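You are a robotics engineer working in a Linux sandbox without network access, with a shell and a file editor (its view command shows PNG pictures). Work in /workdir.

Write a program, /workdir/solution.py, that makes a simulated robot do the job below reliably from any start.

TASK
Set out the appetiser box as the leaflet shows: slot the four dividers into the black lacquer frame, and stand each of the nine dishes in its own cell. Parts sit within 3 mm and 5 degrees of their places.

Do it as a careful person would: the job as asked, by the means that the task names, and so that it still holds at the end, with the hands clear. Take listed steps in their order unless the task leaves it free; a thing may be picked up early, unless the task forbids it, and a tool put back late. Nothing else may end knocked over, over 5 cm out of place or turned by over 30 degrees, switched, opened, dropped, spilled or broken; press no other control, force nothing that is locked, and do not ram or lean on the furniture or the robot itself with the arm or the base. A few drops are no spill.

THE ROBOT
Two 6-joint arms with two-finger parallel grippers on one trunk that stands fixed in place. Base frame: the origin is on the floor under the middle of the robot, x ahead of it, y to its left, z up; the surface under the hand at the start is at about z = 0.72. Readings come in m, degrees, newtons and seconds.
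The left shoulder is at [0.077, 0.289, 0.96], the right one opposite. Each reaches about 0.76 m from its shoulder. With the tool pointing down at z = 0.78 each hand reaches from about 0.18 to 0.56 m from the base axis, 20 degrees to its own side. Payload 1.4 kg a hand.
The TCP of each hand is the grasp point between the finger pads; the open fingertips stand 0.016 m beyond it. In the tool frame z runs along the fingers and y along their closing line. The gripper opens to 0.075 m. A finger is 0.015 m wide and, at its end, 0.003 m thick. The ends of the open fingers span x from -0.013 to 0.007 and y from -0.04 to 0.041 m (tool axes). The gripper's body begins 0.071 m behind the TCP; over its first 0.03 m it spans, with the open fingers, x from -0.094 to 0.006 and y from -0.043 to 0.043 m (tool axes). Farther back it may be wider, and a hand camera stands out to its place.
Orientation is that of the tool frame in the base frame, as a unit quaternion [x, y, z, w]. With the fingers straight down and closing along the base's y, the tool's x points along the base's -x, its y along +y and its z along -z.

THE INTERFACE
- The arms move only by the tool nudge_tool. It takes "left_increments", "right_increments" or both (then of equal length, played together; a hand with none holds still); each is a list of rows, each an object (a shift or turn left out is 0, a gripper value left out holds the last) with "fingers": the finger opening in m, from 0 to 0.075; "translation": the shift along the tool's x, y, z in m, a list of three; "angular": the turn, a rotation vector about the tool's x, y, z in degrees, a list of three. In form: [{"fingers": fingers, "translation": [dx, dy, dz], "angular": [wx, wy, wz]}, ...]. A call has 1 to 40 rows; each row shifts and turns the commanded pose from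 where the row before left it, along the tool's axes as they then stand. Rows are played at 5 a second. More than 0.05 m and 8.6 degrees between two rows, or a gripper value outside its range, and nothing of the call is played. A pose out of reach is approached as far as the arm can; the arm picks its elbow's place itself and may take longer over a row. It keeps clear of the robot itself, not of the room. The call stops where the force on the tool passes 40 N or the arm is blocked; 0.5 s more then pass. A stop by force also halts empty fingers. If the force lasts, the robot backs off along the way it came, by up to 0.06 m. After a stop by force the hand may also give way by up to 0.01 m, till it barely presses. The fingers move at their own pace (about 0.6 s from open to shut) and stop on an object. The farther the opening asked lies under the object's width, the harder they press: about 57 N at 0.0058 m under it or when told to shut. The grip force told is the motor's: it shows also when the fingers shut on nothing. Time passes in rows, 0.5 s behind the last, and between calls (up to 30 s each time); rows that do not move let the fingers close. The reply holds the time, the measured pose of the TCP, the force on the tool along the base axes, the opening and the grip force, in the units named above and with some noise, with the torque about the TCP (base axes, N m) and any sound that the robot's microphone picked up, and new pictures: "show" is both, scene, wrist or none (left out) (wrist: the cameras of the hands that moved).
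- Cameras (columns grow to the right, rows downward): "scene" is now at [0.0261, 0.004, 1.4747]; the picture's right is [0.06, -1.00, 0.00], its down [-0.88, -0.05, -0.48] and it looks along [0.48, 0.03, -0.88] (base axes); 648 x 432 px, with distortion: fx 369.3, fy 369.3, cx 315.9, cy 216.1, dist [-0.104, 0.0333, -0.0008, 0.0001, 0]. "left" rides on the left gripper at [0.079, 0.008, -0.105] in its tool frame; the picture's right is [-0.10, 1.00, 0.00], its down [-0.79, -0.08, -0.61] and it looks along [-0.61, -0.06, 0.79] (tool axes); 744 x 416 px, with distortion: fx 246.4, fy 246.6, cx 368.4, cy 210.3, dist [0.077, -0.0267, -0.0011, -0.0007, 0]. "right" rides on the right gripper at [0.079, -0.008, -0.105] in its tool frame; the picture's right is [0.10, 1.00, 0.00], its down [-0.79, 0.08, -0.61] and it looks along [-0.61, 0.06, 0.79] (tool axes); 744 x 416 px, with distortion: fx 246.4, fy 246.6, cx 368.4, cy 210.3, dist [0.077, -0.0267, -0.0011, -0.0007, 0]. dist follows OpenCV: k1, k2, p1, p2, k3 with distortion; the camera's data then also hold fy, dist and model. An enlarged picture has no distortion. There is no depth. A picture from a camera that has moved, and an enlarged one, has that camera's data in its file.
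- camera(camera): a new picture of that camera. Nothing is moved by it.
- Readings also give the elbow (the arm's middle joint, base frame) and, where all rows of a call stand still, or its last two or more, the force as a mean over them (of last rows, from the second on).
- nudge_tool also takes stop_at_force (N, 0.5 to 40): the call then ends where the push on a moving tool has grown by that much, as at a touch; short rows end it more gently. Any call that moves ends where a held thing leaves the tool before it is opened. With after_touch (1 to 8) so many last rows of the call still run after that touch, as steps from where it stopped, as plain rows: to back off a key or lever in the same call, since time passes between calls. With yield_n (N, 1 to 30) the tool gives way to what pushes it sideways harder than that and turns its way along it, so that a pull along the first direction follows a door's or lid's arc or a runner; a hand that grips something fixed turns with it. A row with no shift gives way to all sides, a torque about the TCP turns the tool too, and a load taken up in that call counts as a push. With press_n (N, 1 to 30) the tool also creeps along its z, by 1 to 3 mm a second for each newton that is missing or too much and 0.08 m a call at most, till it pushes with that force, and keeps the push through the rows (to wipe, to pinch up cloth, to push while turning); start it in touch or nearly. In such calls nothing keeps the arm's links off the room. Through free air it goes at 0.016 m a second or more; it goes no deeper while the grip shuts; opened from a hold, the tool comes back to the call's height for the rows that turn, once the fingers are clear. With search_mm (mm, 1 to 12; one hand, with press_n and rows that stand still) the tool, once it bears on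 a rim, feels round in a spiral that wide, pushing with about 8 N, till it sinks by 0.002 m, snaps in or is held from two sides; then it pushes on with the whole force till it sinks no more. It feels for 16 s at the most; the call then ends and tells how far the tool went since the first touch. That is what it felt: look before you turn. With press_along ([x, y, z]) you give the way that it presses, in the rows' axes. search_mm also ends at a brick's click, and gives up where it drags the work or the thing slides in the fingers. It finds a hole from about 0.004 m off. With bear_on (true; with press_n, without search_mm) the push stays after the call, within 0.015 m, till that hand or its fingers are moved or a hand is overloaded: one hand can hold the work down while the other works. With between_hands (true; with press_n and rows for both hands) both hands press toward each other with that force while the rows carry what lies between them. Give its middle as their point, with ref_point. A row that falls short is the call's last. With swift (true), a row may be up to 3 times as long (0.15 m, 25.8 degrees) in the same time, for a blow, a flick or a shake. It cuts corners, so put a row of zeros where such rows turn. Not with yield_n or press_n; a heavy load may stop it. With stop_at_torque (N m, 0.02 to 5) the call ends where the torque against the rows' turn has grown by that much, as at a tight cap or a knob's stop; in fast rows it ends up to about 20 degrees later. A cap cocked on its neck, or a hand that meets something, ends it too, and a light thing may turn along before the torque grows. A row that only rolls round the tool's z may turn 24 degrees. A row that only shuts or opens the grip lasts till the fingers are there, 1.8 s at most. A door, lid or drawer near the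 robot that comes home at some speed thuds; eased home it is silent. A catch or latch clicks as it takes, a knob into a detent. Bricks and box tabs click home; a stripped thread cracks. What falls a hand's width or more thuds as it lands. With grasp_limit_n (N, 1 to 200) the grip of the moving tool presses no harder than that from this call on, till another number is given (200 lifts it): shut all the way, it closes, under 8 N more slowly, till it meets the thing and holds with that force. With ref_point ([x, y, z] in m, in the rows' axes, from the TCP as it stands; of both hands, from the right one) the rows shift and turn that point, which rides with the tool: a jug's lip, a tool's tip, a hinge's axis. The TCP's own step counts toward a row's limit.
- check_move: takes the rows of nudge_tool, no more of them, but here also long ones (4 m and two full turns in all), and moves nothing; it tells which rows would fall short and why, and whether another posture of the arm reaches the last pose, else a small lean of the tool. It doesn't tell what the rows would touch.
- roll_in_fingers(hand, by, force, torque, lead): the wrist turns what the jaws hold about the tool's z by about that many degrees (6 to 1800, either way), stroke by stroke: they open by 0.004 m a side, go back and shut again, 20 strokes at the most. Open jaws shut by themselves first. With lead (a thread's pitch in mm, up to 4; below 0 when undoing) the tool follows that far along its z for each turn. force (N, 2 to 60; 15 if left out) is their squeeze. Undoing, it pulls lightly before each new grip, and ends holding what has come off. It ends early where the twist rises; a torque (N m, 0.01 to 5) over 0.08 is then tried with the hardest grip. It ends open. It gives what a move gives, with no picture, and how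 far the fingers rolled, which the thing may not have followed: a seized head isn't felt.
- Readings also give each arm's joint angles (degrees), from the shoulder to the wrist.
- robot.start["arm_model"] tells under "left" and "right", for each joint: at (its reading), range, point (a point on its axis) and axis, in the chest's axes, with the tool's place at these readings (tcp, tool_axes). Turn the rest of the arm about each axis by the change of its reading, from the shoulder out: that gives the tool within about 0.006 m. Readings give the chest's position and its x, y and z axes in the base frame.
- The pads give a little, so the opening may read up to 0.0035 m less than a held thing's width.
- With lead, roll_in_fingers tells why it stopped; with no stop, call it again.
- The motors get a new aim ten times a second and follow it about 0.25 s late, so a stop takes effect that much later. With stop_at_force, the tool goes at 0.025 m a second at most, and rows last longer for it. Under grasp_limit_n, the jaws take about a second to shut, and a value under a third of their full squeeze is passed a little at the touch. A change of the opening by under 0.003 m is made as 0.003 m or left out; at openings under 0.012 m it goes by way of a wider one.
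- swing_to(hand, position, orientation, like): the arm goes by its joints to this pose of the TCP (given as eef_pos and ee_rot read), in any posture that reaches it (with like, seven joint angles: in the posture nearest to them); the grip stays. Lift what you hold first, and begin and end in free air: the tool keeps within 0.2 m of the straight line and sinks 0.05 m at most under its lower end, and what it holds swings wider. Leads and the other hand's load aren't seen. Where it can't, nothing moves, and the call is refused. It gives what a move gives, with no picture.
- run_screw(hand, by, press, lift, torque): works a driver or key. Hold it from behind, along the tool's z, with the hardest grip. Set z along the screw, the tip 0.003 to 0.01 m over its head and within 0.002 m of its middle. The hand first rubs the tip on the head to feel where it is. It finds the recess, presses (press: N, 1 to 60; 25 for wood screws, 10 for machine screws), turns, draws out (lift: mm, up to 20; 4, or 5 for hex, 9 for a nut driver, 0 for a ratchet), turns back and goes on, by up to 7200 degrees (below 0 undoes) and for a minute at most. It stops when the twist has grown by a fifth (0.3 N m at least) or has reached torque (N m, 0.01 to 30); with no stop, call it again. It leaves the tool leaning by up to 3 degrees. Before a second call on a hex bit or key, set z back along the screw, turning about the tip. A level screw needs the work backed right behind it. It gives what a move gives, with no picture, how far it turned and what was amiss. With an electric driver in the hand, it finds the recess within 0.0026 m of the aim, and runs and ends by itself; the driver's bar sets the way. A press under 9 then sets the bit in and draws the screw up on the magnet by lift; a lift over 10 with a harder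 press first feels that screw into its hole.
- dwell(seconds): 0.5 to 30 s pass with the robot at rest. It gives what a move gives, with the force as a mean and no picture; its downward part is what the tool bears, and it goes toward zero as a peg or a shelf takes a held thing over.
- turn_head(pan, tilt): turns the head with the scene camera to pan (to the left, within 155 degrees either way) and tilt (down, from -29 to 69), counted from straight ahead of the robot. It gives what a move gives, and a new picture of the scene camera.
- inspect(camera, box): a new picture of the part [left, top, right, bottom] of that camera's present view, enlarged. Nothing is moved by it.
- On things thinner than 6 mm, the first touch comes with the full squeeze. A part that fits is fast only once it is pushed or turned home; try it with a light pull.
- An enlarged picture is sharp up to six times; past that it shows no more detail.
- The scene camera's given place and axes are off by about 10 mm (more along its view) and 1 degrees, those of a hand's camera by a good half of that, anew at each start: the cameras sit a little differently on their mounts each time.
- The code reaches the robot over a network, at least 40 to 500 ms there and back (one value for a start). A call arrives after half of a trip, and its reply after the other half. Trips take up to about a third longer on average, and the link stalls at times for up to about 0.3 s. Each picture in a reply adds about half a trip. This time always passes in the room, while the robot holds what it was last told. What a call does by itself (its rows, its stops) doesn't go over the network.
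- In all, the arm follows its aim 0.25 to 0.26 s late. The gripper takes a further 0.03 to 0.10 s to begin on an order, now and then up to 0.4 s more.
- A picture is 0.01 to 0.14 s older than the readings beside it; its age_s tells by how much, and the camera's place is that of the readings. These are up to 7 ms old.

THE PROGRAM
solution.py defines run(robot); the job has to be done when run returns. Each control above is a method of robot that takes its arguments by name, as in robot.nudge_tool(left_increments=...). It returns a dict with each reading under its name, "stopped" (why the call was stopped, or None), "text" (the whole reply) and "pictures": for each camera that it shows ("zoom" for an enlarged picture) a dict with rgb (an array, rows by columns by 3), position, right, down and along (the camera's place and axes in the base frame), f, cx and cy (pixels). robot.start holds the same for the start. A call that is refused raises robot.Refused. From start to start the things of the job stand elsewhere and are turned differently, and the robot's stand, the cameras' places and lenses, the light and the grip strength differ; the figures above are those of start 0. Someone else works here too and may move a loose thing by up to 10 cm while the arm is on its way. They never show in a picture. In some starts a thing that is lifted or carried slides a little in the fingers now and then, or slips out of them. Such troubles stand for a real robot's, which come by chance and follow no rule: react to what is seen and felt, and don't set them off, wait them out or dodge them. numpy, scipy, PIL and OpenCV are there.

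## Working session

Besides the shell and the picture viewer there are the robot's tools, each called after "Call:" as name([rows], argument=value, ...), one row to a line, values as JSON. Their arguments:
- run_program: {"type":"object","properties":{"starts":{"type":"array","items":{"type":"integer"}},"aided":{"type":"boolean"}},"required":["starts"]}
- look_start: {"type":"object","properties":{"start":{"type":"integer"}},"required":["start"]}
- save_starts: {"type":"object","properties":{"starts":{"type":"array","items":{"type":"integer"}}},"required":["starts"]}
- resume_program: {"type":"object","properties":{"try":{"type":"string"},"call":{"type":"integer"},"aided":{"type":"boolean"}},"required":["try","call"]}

Start 0 reads:
time_s: 0.0
left_eef_pos: [0.3171, 0.1091, 0.9872]
left_ee_rot: [0.002, 1.0, 0.0, 0.003]
left_ft_force: [-0.8, 0.0, 0.2]
left_ft_torque: [0.02, 0.01, 0.0]
left_width: 0.0751
left_finger_force: 0.1
left_joint angles: [32.5, 18.4, 0.0, 81.5, 79.8, 90.2, 32.3]
left_elbow: [0.147, 0.2451, 1.2111]
right_eef_pos: [0.356, -0.1715, 0.9412]
right_ee_rot: [-0.002, 1.0, 0.003, 0.002]
right_ft_force: [0.0, -0.1, -1.2]
right_ft_torque: [0.01, -0.02, 0.02]
right_width: 0.0751
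right_finger_force: 0.0
right_joint angles: [20.6, 20.3, 0.0, 89.4, 70.0, 89.7, 20.4]
right_elbow: [0.1641, -0.261, 1.2079]
chest position: [0.0, 0.0, 0.9602]
chest axes: [[1.0, -0.0002, 0.0], [0.0002, 1.0, 0.0], [0.0, 0.0, 1.0]]
head pan, tilt: [3.2, 61.5]
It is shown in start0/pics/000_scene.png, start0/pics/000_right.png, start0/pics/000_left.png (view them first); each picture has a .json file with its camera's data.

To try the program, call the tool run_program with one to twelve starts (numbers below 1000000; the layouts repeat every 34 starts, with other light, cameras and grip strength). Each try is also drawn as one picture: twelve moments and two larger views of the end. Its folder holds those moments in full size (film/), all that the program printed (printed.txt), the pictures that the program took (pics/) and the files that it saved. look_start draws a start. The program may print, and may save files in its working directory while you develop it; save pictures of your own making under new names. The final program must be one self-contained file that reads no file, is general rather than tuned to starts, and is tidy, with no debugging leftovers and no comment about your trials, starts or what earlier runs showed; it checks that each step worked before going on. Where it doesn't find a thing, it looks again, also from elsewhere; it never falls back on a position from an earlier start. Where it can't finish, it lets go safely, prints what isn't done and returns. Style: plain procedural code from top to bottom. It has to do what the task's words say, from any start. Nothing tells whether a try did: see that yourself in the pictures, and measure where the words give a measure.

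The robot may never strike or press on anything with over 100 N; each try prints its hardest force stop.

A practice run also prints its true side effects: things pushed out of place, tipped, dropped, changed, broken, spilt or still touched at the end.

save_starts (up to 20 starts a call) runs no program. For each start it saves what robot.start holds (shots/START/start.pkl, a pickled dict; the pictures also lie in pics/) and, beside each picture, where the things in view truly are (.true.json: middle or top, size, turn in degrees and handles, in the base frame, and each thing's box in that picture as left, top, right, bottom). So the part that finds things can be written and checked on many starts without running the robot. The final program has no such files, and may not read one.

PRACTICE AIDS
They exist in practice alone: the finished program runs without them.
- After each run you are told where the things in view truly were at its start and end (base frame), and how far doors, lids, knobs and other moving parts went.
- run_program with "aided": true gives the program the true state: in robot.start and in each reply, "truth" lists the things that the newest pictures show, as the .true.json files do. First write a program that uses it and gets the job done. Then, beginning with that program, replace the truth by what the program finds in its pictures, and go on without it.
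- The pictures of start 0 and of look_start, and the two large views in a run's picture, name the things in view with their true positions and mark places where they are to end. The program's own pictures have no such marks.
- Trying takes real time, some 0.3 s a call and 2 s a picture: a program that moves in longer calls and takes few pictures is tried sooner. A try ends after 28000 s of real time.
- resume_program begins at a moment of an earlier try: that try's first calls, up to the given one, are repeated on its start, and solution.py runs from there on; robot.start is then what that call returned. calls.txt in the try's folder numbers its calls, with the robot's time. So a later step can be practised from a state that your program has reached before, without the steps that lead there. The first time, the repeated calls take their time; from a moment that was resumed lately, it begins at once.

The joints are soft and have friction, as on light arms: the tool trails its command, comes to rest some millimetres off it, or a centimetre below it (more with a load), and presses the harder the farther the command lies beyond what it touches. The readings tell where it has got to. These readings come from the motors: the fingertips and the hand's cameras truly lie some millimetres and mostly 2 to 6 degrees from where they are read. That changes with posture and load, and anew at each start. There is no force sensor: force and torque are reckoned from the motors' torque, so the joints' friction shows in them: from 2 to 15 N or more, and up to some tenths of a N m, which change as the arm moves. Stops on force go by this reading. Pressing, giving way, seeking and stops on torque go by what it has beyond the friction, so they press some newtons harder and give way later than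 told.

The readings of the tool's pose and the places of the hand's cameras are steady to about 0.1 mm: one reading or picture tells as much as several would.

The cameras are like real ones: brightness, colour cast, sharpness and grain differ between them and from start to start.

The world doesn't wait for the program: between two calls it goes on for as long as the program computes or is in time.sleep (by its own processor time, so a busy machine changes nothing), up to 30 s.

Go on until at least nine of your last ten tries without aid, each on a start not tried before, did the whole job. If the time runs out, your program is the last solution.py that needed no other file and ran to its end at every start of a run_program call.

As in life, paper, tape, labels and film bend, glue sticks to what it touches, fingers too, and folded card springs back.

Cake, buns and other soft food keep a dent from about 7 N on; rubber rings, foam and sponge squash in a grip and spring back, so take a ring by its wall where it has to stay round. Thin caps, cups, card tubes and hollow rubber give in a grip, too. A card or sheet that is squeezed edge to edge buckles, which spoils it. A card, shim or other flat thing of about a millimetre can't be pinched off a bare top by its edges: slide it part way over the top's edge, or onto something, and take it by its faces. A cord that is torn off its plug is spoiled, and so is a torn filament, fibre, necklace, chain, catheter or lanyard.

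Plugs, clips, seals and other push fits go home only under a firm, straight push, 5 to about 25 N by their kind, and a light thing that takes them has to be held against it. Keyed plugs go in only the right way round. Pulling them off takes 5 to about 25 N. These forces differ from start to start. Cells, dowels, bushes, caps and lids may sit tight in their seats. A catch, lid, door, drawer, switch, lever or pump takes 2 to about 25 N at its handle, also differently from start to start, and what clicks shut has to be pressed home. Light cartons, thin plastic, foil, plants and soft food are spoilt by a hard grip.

```bash
cd /workdir; ls -laR . | head -50; cat start0/pics/*.json; nproc; free -g; python3 -c "import numpy, scipy, cv2, PIL; print(numpy.__version__, scipy.__version__, cv2.__version__, PIL.__version__)"; python3 --version
```

```text
.:
total 16
drwxr-xr-x  4 agent agent 4096 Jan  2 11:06 .
drwxr-xr-x 22 root  root  4096 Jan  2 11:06 ..
drwxr-xr-x  2 agent agent 4096 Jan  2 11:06 pics
drwxr-xr-x  3 agent agent 4096 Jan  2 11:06 start0

./pics:
total 8
drwxr-xr-x 2 agent agent 4096 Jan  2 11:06 .
drwxr-xr-x 4 agent agent 4096 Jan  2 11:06 ..

./start0:
total 12
drwxr-xr-x 3 agent agent 4096 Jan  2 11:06 .
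drwxr-xr-x 4 agent agent 4096 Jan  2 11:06 ..
drwxr-xr-x 2 agent agent 4096 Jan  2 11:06 pics

./start0/pics:
total 1296
drwxr-xr-x 2 agent agent   4096 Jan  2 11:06 .
drwxr-xr-x 3 agent agent   4096 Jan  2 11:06 ..
-rw-r--r-- 1 agent agent    278 Jan  1  1970 000_left.json
-rw-r--r-- 1 agent agent 464583 Jan  1  1970 000_left.png
-rw-r--r-- 1 agent agent    276 Jan  1  1970 000_right.json
-rw-r--r-- 1 agent agent 393508 Jan  1  1970 000_right.png
-rw-r--r-- 1 agent agent    274 Jan  1  1970 000_scene.json
-rw-r--r-- 1 agent agent 440082 Jan  1  1970 000_scene.png
{"position": [0.2366, 0.1175, 1.0926], "right": [0.1017, 0.9948, 0.0003], "down": [0.7828, -0.0802, 0.6171], "along": [0.6139, -0.0626, -0.7869], "f": 246.4, "cx": 368.4, "cy": 210.3, "fy": 246.6, "dist": [0.077, -0.0267, -0.0011, -0.0007, 0], "model": "radial", "age_s": 0.045}{"position": [0.276, -0.1791, 1.0451], "right": [-0.1011, 0.9949, 0.006], "down": [0.7858, 0.0761, 0.6138], "along": [0.6103, 0.0667, -0.7894], "f": 246.4, "cx": 368.4, "cy": 210.3, "fy": 246.6, "dist": [0.077, -0.0267, -0.0011, -0.0007, 0], "model": "radial", "age_s": 0.023}{"position": [0.0261, 0.004, 1.4747], "right": [0.0559, -0.9984, 0.0], "down": [-0.8771, -0.0491, -0.4778], "along": [0.477, 0.0267, -0.8785], "f": 369.3, "cx": 315.9, "cy": 216.1, "fy": 369.3, "dist": [-0.104, 0.0333, -0.0008, 0.0001, 0], "model": "radial", "age_s": 0.053}2
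               total        used        free      shared  buff/cache   available
Mem:               3           0           3           0           0           3
Swap:              0           0           0
2.3.5 1.16.1 4.12.0 12.3.0
Python 3.13.15
```

View /workdir/start0/pics/000_scene.png

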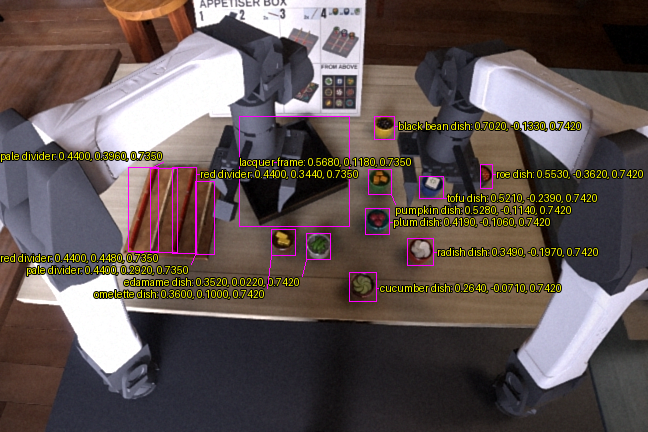

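View /workdir/start0/pics/000_right.png

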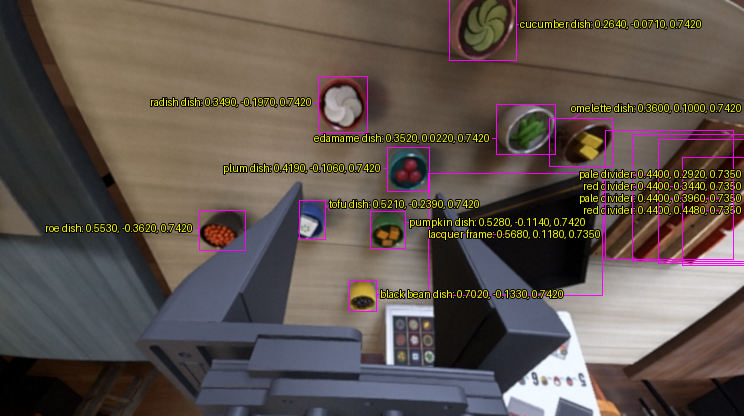

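View /workdir/start0/pics/000_left.png

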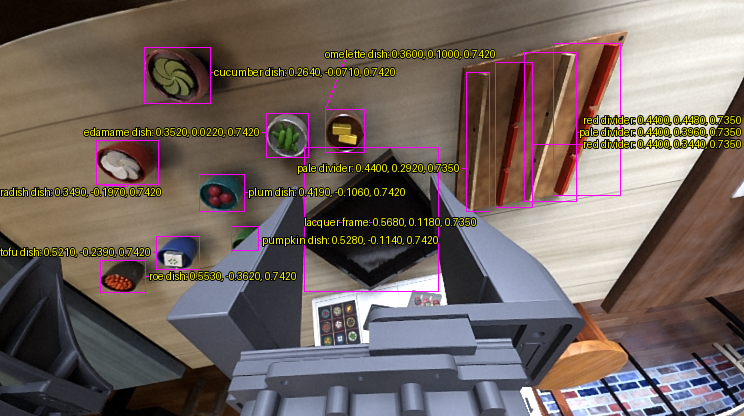

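Call:
save_starts(starts=[0,1,2,3,4,5,6,7,8,9,10,11,12,13,14,15,16,17,18,19])

```text
shots/0: start.pkl, pics/000_scene.true.json, pics/000_right.true.json, pics/000_left.true.json
shots/1: start.pkl, pics/000_scene.true.json, pics/000_right.true.json, pics/000_left.true.json
shots/2: start.pkl, pics/000_scene.true.json, pics/000_right.true.json, pics/000_left.true.json
shots/3: start.pkl, pics/000_scene.true.json, pics/000_right.true.json, pics/000_left.true.json
shots/4: start.pkl, pics/000_scene.true.json, pics/000_right.true.json, pics/000_left.true.json
shots/5: start.pkl, pics/000_scene.true.json, pics/000_right.true.json, pics/000_left.true.json
shots/6: start.pkl, pics/000_scene.true.json, pics/000_right.true.json, pics/000_left.true.json
shots/7: start.pkl, pics/000_scene.true.json, pics/000_right.true.json, pics/000_left.true.json
shots/8: start.pkl, pics/000_scene.true.json, pics/000_right.true.json, pics/000_left.true.json
shots/9: start.pkl, pics/000_scene.true.json, pics/000_right.true.json, pics/000_left.true.json
shots/10: start.pkl, pics/000_scene.true.json, pics/000_right.true.json, pics/000_left.true.json
shots/11: start.pkl, pics/000_scene.true.json, pics/000_right.true.json, pics/000_left.true.json
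shots/12: start.pkl, pics/000_scene.true.json, pics/000_right.true.json, pics/000_left.true.json
shots/13: start.pkl, pics/000_scene.true.json, pics/000_right.true.json, pics/000_left.true.json
shots/14: start.pkl, pics/000_scene.true.json, pics/000_right.true.json, pics/000_left.true.json
shots/15: start.pkl, pics/000_scene.true.json, pics/000_right.true.json, pics/000_left.true.json
shots/16: start.pkl, pics/000_scene.true.json, pics/000_right.true.json, pics/000_left.true.json
shots/17: start.pkl, pics/000_scene.true.json, pics/000_right.true.json, pics/000_left.true.json
shots/18: start.pkl, pics/000_scene.true.json, pics/000_right.true.json, pics/000_left.true.json
shots/19: start.pkl, pics/000_scene.true.json, pics/000_right.true.json, pics/000_left.true.json
```

Call:
look_start(start=1)

```text
time_s: 0.0
left_eef_pos: [0.2963, 0.1524, 1.0048]
left_ee_rot: [0.003, 1.0, 0.001, -0.003]
left_ft_force: [-0.4, -0.1, 0.4]
left_ft_torque: [0.02, 0.02, 0.02]
left_width: 0.075
left_finger_force: 0.1
left_joint angles: [27.7, 10.3, 0.0, 87.8, 82.3, 89.9, 27.5]
left_elbow: [0.1199, 0.269, 1.2202]
right_eef_pos: [0.3266, -0.0745, 0.9405]
right_ee_rot: [-0.003, 1.0, 0.0, 0.003]
right_ft_force: [0.2, 0.3, -0.3]
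right_ft_torque: [-0.01, 0.02, -0.03]
right_width: 0.075
right_finger_force: 0.0
right_joint angles: [36.1, 24.9, 0.0, 83.1, 71.7, 90.2, 35.8]
right_elbow: [0.166, -0.2228, 1.2]
chest position: [0.0002, 0.0001, 0.96]
chest axes: [[1.0, -0.0002, 0.0], [0.0002, 1.0, 0.0], [0.0, 0.0, 1.0]]
head pan, tilt: [-5.6, 63.1]
pictures: runs/002_start1/pics/000_scene.png, runs/002_start1/pics/000_right.png, runs/002_start1/pics/000_left.png
```

```bash
cd /workdir; ls -R shots/0 runs; cat shots/0/pics/000_scene.true.json; echo; python3 -c "
import pickle
d=pickle.load(open('shots/0/start.pkl','rb'))
for k,v in d.items():
    if k=='pictures':
        for c,p in v.items():
            print(c,{a:(b if a!='rgb' else b.shape) for a,b in p.items()})
    else: print(k,repr(v))
"
```

```text
runs:
002_start1

runs/002_start1:
pics

runs/002_start1/pics:
000_left.json
000_left.png
000_right.json
000_right.png
000_scene.json
000_scene.png

shots/0:
pics
start.pkl

shots/0/pics:
000_left.json
000_left.png
000_left.true.json
000_right.json
000_right.png
000_right.true.json
000_scene.json
000_scene.png
000_scene.true.json
{"time_s": 0.0, "things": [{"name": "lacquer frame", "centre": [0.568, 0.118, 0.735], "size": [0.234, 0.234, 0.03], "yaw": -61.0, "tilt": 0, "foot_top_z": [0.72, 0.75], "box": [239, 116, 349, 226]}, {"name": "red divider", "centre": [0.44, 0.448, 0.735], "size": [0.223, 0.005, 0.022], "yaw": 0.0, "tilt": 0, "foot_top_z": [0.724, 0.746], "box": [128, 167, 158, 251]}, {"name": "pale divider", "centre": [0.44, 0.396, 0.735], "size": [0.223, 0.005, 0.022], "yaw": 0.0, "tilt": 0, "foot_top_z": [0.724, 0.746], "box": [150, 168, 177, 252]}, {"name": "red divider", "centre": [0.44, 0.344, 0.735], "size": [0.223, 0.005, 0.022], "yaw": 0.0, "tilt": 0, "foot_top_z": [0.724, 0.746], "box":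 [172, 167, 196, 253]}, {"name": "pale divider", "centre": [0.44, 0.292, 0.735], "size": [0.223, 0.005, 0.022], "yaw": 0.0, "tilt": 0, "foot_top_z": [0.724, 0.746], "box": [195, 181, 214, 254]}, {"name": "edamame dish", "centre": [0.352, 0.022, 0.742], "size": [0.052, 0.052, 0.045], "yaw": 22.0, "tilt": 0, "foot_top_z": [0.72, 0.765], "box": [306, 233, 330, 259]}, {"name": "tofu dish", "centre": [0.521, -0.239, 0.742], "size": [0.052, 0.052, 0.045], "yaw": 68.0, "tilt": 0, "foot_top_z": [0.72, 0.765], "box": [419, 176, 443, 198]}, {"name": "pumpkin dish", "centre": [0.528, -0.114, 0.742], "size": [0.052, 0.052, 0.045], "yaw": 108.0, "tilt": 0, "foot_top_z": [0.72, 0.765], "box": [368, 169, 391, 194]}, {"name": "black bean dish", "centre": [0.702, -0.133, 0.742], "size": [0.052, 0.052, 0.045], "yaw": -114.0, "tilt": 0, "foot_top_z": [0.72, 0.765], "box": [374, 116, 394, 139]}, {"name": "radish dish", "centre": [0.349, -0.197, 0.742], "size": [0.052, 0.052, 0.045], "yaw": 91.0, "tilt": 0, "foot_top_z": [0.72, 0.765], "box": [407, 238, 433, 265]}, {"name": "roe dish", "centre": [0.553, -0.362, 0.742], "size": [0.052, 0.052, 0.045], "yaw": -81.0, "tilt": 0, "foot_top_z": [0.72, 0.765], "box": [480, 164, 492, 188]}, {"name": "omelette dish", "centre": [0.36, 0.1, 0.742], "size": [0.052, 0.052, 0.045], "yaw": 174.0, "tilt": 0, "foot_top_z": [0.72, 0.765], "box": [271, 229, 295, 255]}, {"name": "cucumber dish", "centre": [0.264, -0.071, 0.742], "size": [0.052, 0.052, 0.045], "yaw": 132.0, "tilt": 0, "foot_top_z": [0.72, 0.765], "box": [349, 272, 376, 301]}, {"name": "plum dish", "centre": [0.419, -0.106, 0.742], "size": [0.052, 0.052, 0.045], "yaw": 139.0, "tilt": 0, "foot_top_z": [0.72, 0.765], "box": [365, 208, 389, 234]}]}
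stopped None
text 'time_s: 0.0\nleft_eef_pos: [0.3171, 0.1091, 0.9872]\nleft_ee_rot: [0.002, 1.0, 0.0, 0.003]\nleft_ft_force: [-0.8, 0.0, 0.2]\nleft_ft_torque: [0.02, 0.01, 0.0]\nleft_width: 0.0751\nleft_finger_force: 0.1\nleft_joint angles: [32.5, 18.4, 0.0, 81.5, 79.8, 90.2, 32.3]\nleft_elbow: [0.147, 0.2451, 1.2111]\nright_eef_pos: [0.356, -0.1715, 0.9412]\nright_ee_rot: [-0.002, 1.0, 0.003, 0.002]\nright_ft_force: [0.0, -0.1, -1.2]\nright_ft_torque: [0.01, -0.02, 0.02]\nright_width: 0.0751\nright_finger_force: 0.0\nright_joint angles: [20.6, 20.3, 0.0, 89.4, 70.0, 89.7, 20.4]\nright_elbow: [0.1641, -0.261, 1.2079]\nchest position: [0.0, 0.0, 0.9602]\nchest axes: [[1.0, -0.0002, 0.0], [0.0002, 1.0, 0.0], [0.0, 0.0, 1.0]]\nhead pan, tilt: [3.2, 61.5]'
time_s 0.0
left_eef_pos [0.3171, 0.1091, 0.9872]
left_ee_rot [0.002, 1.0, 0.0, 0.003]
left_ft_force [-0.8, 0.0, 0.2]
left_ft_torque [0.02, 0.01, 0.0]
left_width 0.0751
left_finger_force 0.1
left_joint angles [32.5, 18.4, 0.0, 81.5, 79.8, 90.2, 32.3]
left_elbow [0.147, 0.2451, 1.2111]
right_eef_pos [0.356, -0.1715, 0.9412]
right_ee_rot [-0.002, 1.0, 0.003, 0.002]
right_ft_force [0.0, -0.1, -1.2]
right_ft_torque [0.01, -0.02, 0.02]
right_width 0.0751
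right_finger_force 0.0
right_joint angles [20.6, 20.3, 0.0, 89.4, 70.0, 89.7, 20.4]
right_elbow [0.1641, -0.261, 1.2079]
chest position [0.0, 0.0, 0.9602]
chest axes [[1.0, -0.0002, 0.0], [0.0002, 1.0, 0.0], [0.0, 0.0, 1.0]]
head pan, tilt [3.2, 61.5]
scene {'position': array([0.0261, 0.004 , 1.4747]), 'right': array([ 0.0559, -0.9984,  0.    ]), 'down': array([-0.8771, -0.0491, -0.4778]), 'along': array([ 0.477 ,  0.0267, -0.8785]), 'f': 369.3, 'cx': 315.9, 'cy': 216.1, 'fy': 369.3, 'dist': array([-1.04e-01,  3.33e-02, -8.00e-04,  1.00e-04,  0.00e+00]), 'model': 'radial', 'age_s': 0.053, 'rgb': (432, 648, 3)}
right {'position': array([ 0.276 , -0.1791,  1.0451]), 'right': array([-0.1011,  0.9949,  0.006 ]), 'down': array([0.7858, 0.0761, 0.6138]), 'along': array([ 0.6103,  0.0667, -0.7894]), 'f': 246.4, 'cx': 368.4, 'cy': 210.3, 'fy': 246.6, 'dist': array([ 0.077 , -0.0267, -0.0011, -0.0007,  0.    ]), 'model': 'radial', 'age_s': 0.023, 'rgb': (416, 744, 3)}
left {'position': array([0.2366, 0.1175, 1.0926]), 'right': array([1.017e-01, 9.948e-01, 3.000e-04]), 'down': array([ 0.7828, -0.0802,  0.6171]), 'along': array([ 0.6139, -0.0626, -0.7869]), 'f': 246.4, 'cx': 368.4, 'cy': 210.3, 'fy': 246.6, 'dist': array([ 0.077 , -0.0267, -0.0011, -0.0007,  0.    ]), 'model': 'radial', 'age_s': 0.045, 'rgb': (416, 744, 3)}
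arm_model {'left': {'at': [32.5, 18.37, 0.0, 81.47, 79.77, 90.21, 32.26], 'range': [[-148.0, 173.0], [-88.0, 118.0], [0.0, 0.0], [2.0, 175.0], [-88.0, 88.0], [2.0, 178.0], [-118.0, 118.0]], 'point': [[0.06, 0.3, -0.0409], [0.0769, 0.2892, 0.0], [0.0769, 0.2892, 0.0], [0.147, 0.2445, 0.2506], [0.3593, 0.1093, 0.2678], [0.393, 0.0879, 0.1941], [0.36, 0.1091, 0.1585]], 'axis': [[0.0, 0.0, -1.0], [0.5373, 0.8434, 0.0], [0.0, 0.0, 0.0], [0.5373, 0.8434, 0.0], [0.5373, 0.8434, 0.0], [0.8434, -0.5372, 0.0069], [-0.0078, 0.0006, 1.0]], 'slides': [False, False, False, False, False, False, False], 'tcp': [0.317, 0.1092, 0.0272], 'tool_axes': [[-1.0, 0.0041, -0.0078], [0.0041, 1.0, -0.0006], [0.0078, -0.0006, -1.0]]}, 'right': {'at': [20.62, 20.27, 0.0, 89.43, 70.04, 89.74, 20.42], 'range': [[-148.0, 173.0], [-88.0, 118.0], [0.0, 0.0], [2.0, 175.0], [-88.0, 88.0], [2.0, 178.0], [-118.0, 118.0]], 'point': [[0.06, -0.3, -0.0409], [0.0787, -0.2929, 0.0], [0.0787, -0.2929, 0.0], [0.1643, -0.2607, 0.2477], [0.3991, -0.1724, 0.2216], [0.4364, -0.1584, 0.1477], [0.3995, -0.1721, 0.1123]], 'axis': [[0.0, 0.0, 1.0], [-0.3522, 0.9359, 0.0], [0.0, 0.0, 0.0], [-0.3522, 0.9359, 0.0], [-0.3522, 0.9359, 0.0], [-0.9359, -0.3522, -0.0046], [0.0028, 0.0058, -1.0]], 'slides': [False, False, False, False, False, False, False], 'tcp': [0.3559, -0.1715, -0.0189], 'tool_axes': [[-1.0, -0.0034, -0.0028], [-0.0034, 1.0, 0.0058], [0.0028, 0.0058, -1.0]]}}
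```

View /workdir/runs/002_start1/pics/000_scene.png

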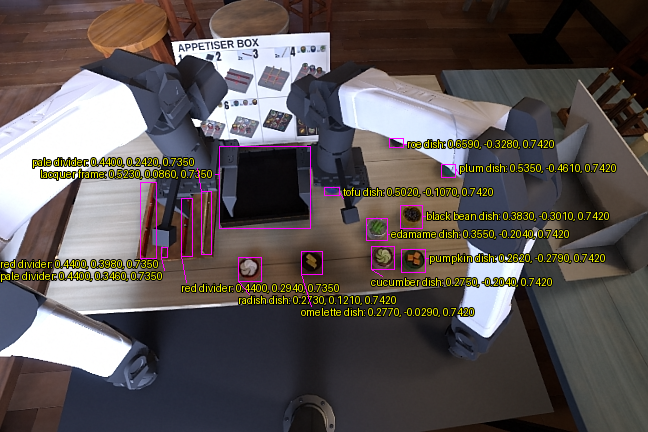

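Call:
save_starts(starts=[20,21,22,23,24,25,26,27,28,29,30,31,32,33,34,35,36,37])

```text
shots/20: start.pkl, pics/000_scene.true.json, pics/000_right.true.json, pics/000_left.true.json
shots/21: start.pkl, pics/000_scene.true.json, pics/000_right.true.json, pics/000_left.true.json
shots/22: start.pkl, pics/000_scene.true.json, pics/000_right.true.json, pics/000_left.true.json
shots/23: start.pkl, pics/000_scene.true.json, pics/000_right.true.json, pics/000_left.true.json
shots/24: start.pkl, pics/000_scene.true.json, pics/000_right.true.json, pics/000_left.true.json
shots/25: start.pkl, pics/000_scene.true.json, pics/000_right.true.json, pics/000_left.true.json
shots/26: start.pkl, pics/000_scene.true.json, pics/000_right.true.json, pics/000_left.true.json
shots/27: start.pkl, pics/000_scene.true.json, pics/000_right.true.json, pics/000_left.true.json
shots/28: start.pkl, pics/000_scene.true.json, pics/000_right.true.json, pics/000_left.true.json
shots/29: start.pkl, pics/000_scene.true.json, pics/000_right.true.json, pics/000_left.true.json
shots/30: start.pkl, pics/000_scene.true.json, pics/000_right.true.json, pics/000_left.true.json
shots/31: start.pkl, pics/000_scene.true.json, pics/000_right.true.json, pics/000_left.true.json
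shots/32: start.pkl, pics/000_scene.true.json, pics/000_right.true.json, pics/000_left.true.json
shots/33: start.pkl, pics/000_scene.true.json, pics/000_right.true.json, pics/000_left.true.json
shots/34: start.pkl, pics/000_scene.true.json, pics/000_right.true.json, pics/000_left.true.json
shots/35: start.pkl, pics/000_scene.true.json, pics/000_right.true.json, pics/000_left.true.json
shots/36: start.pkl, pics/000_scene.true.json, pics/000_right.true.json, pics/000_left.true.json
shots/37: start.pkl, pics/000_scene.true.json, pics/000_right.true.json, pics/000_left.true.json
```

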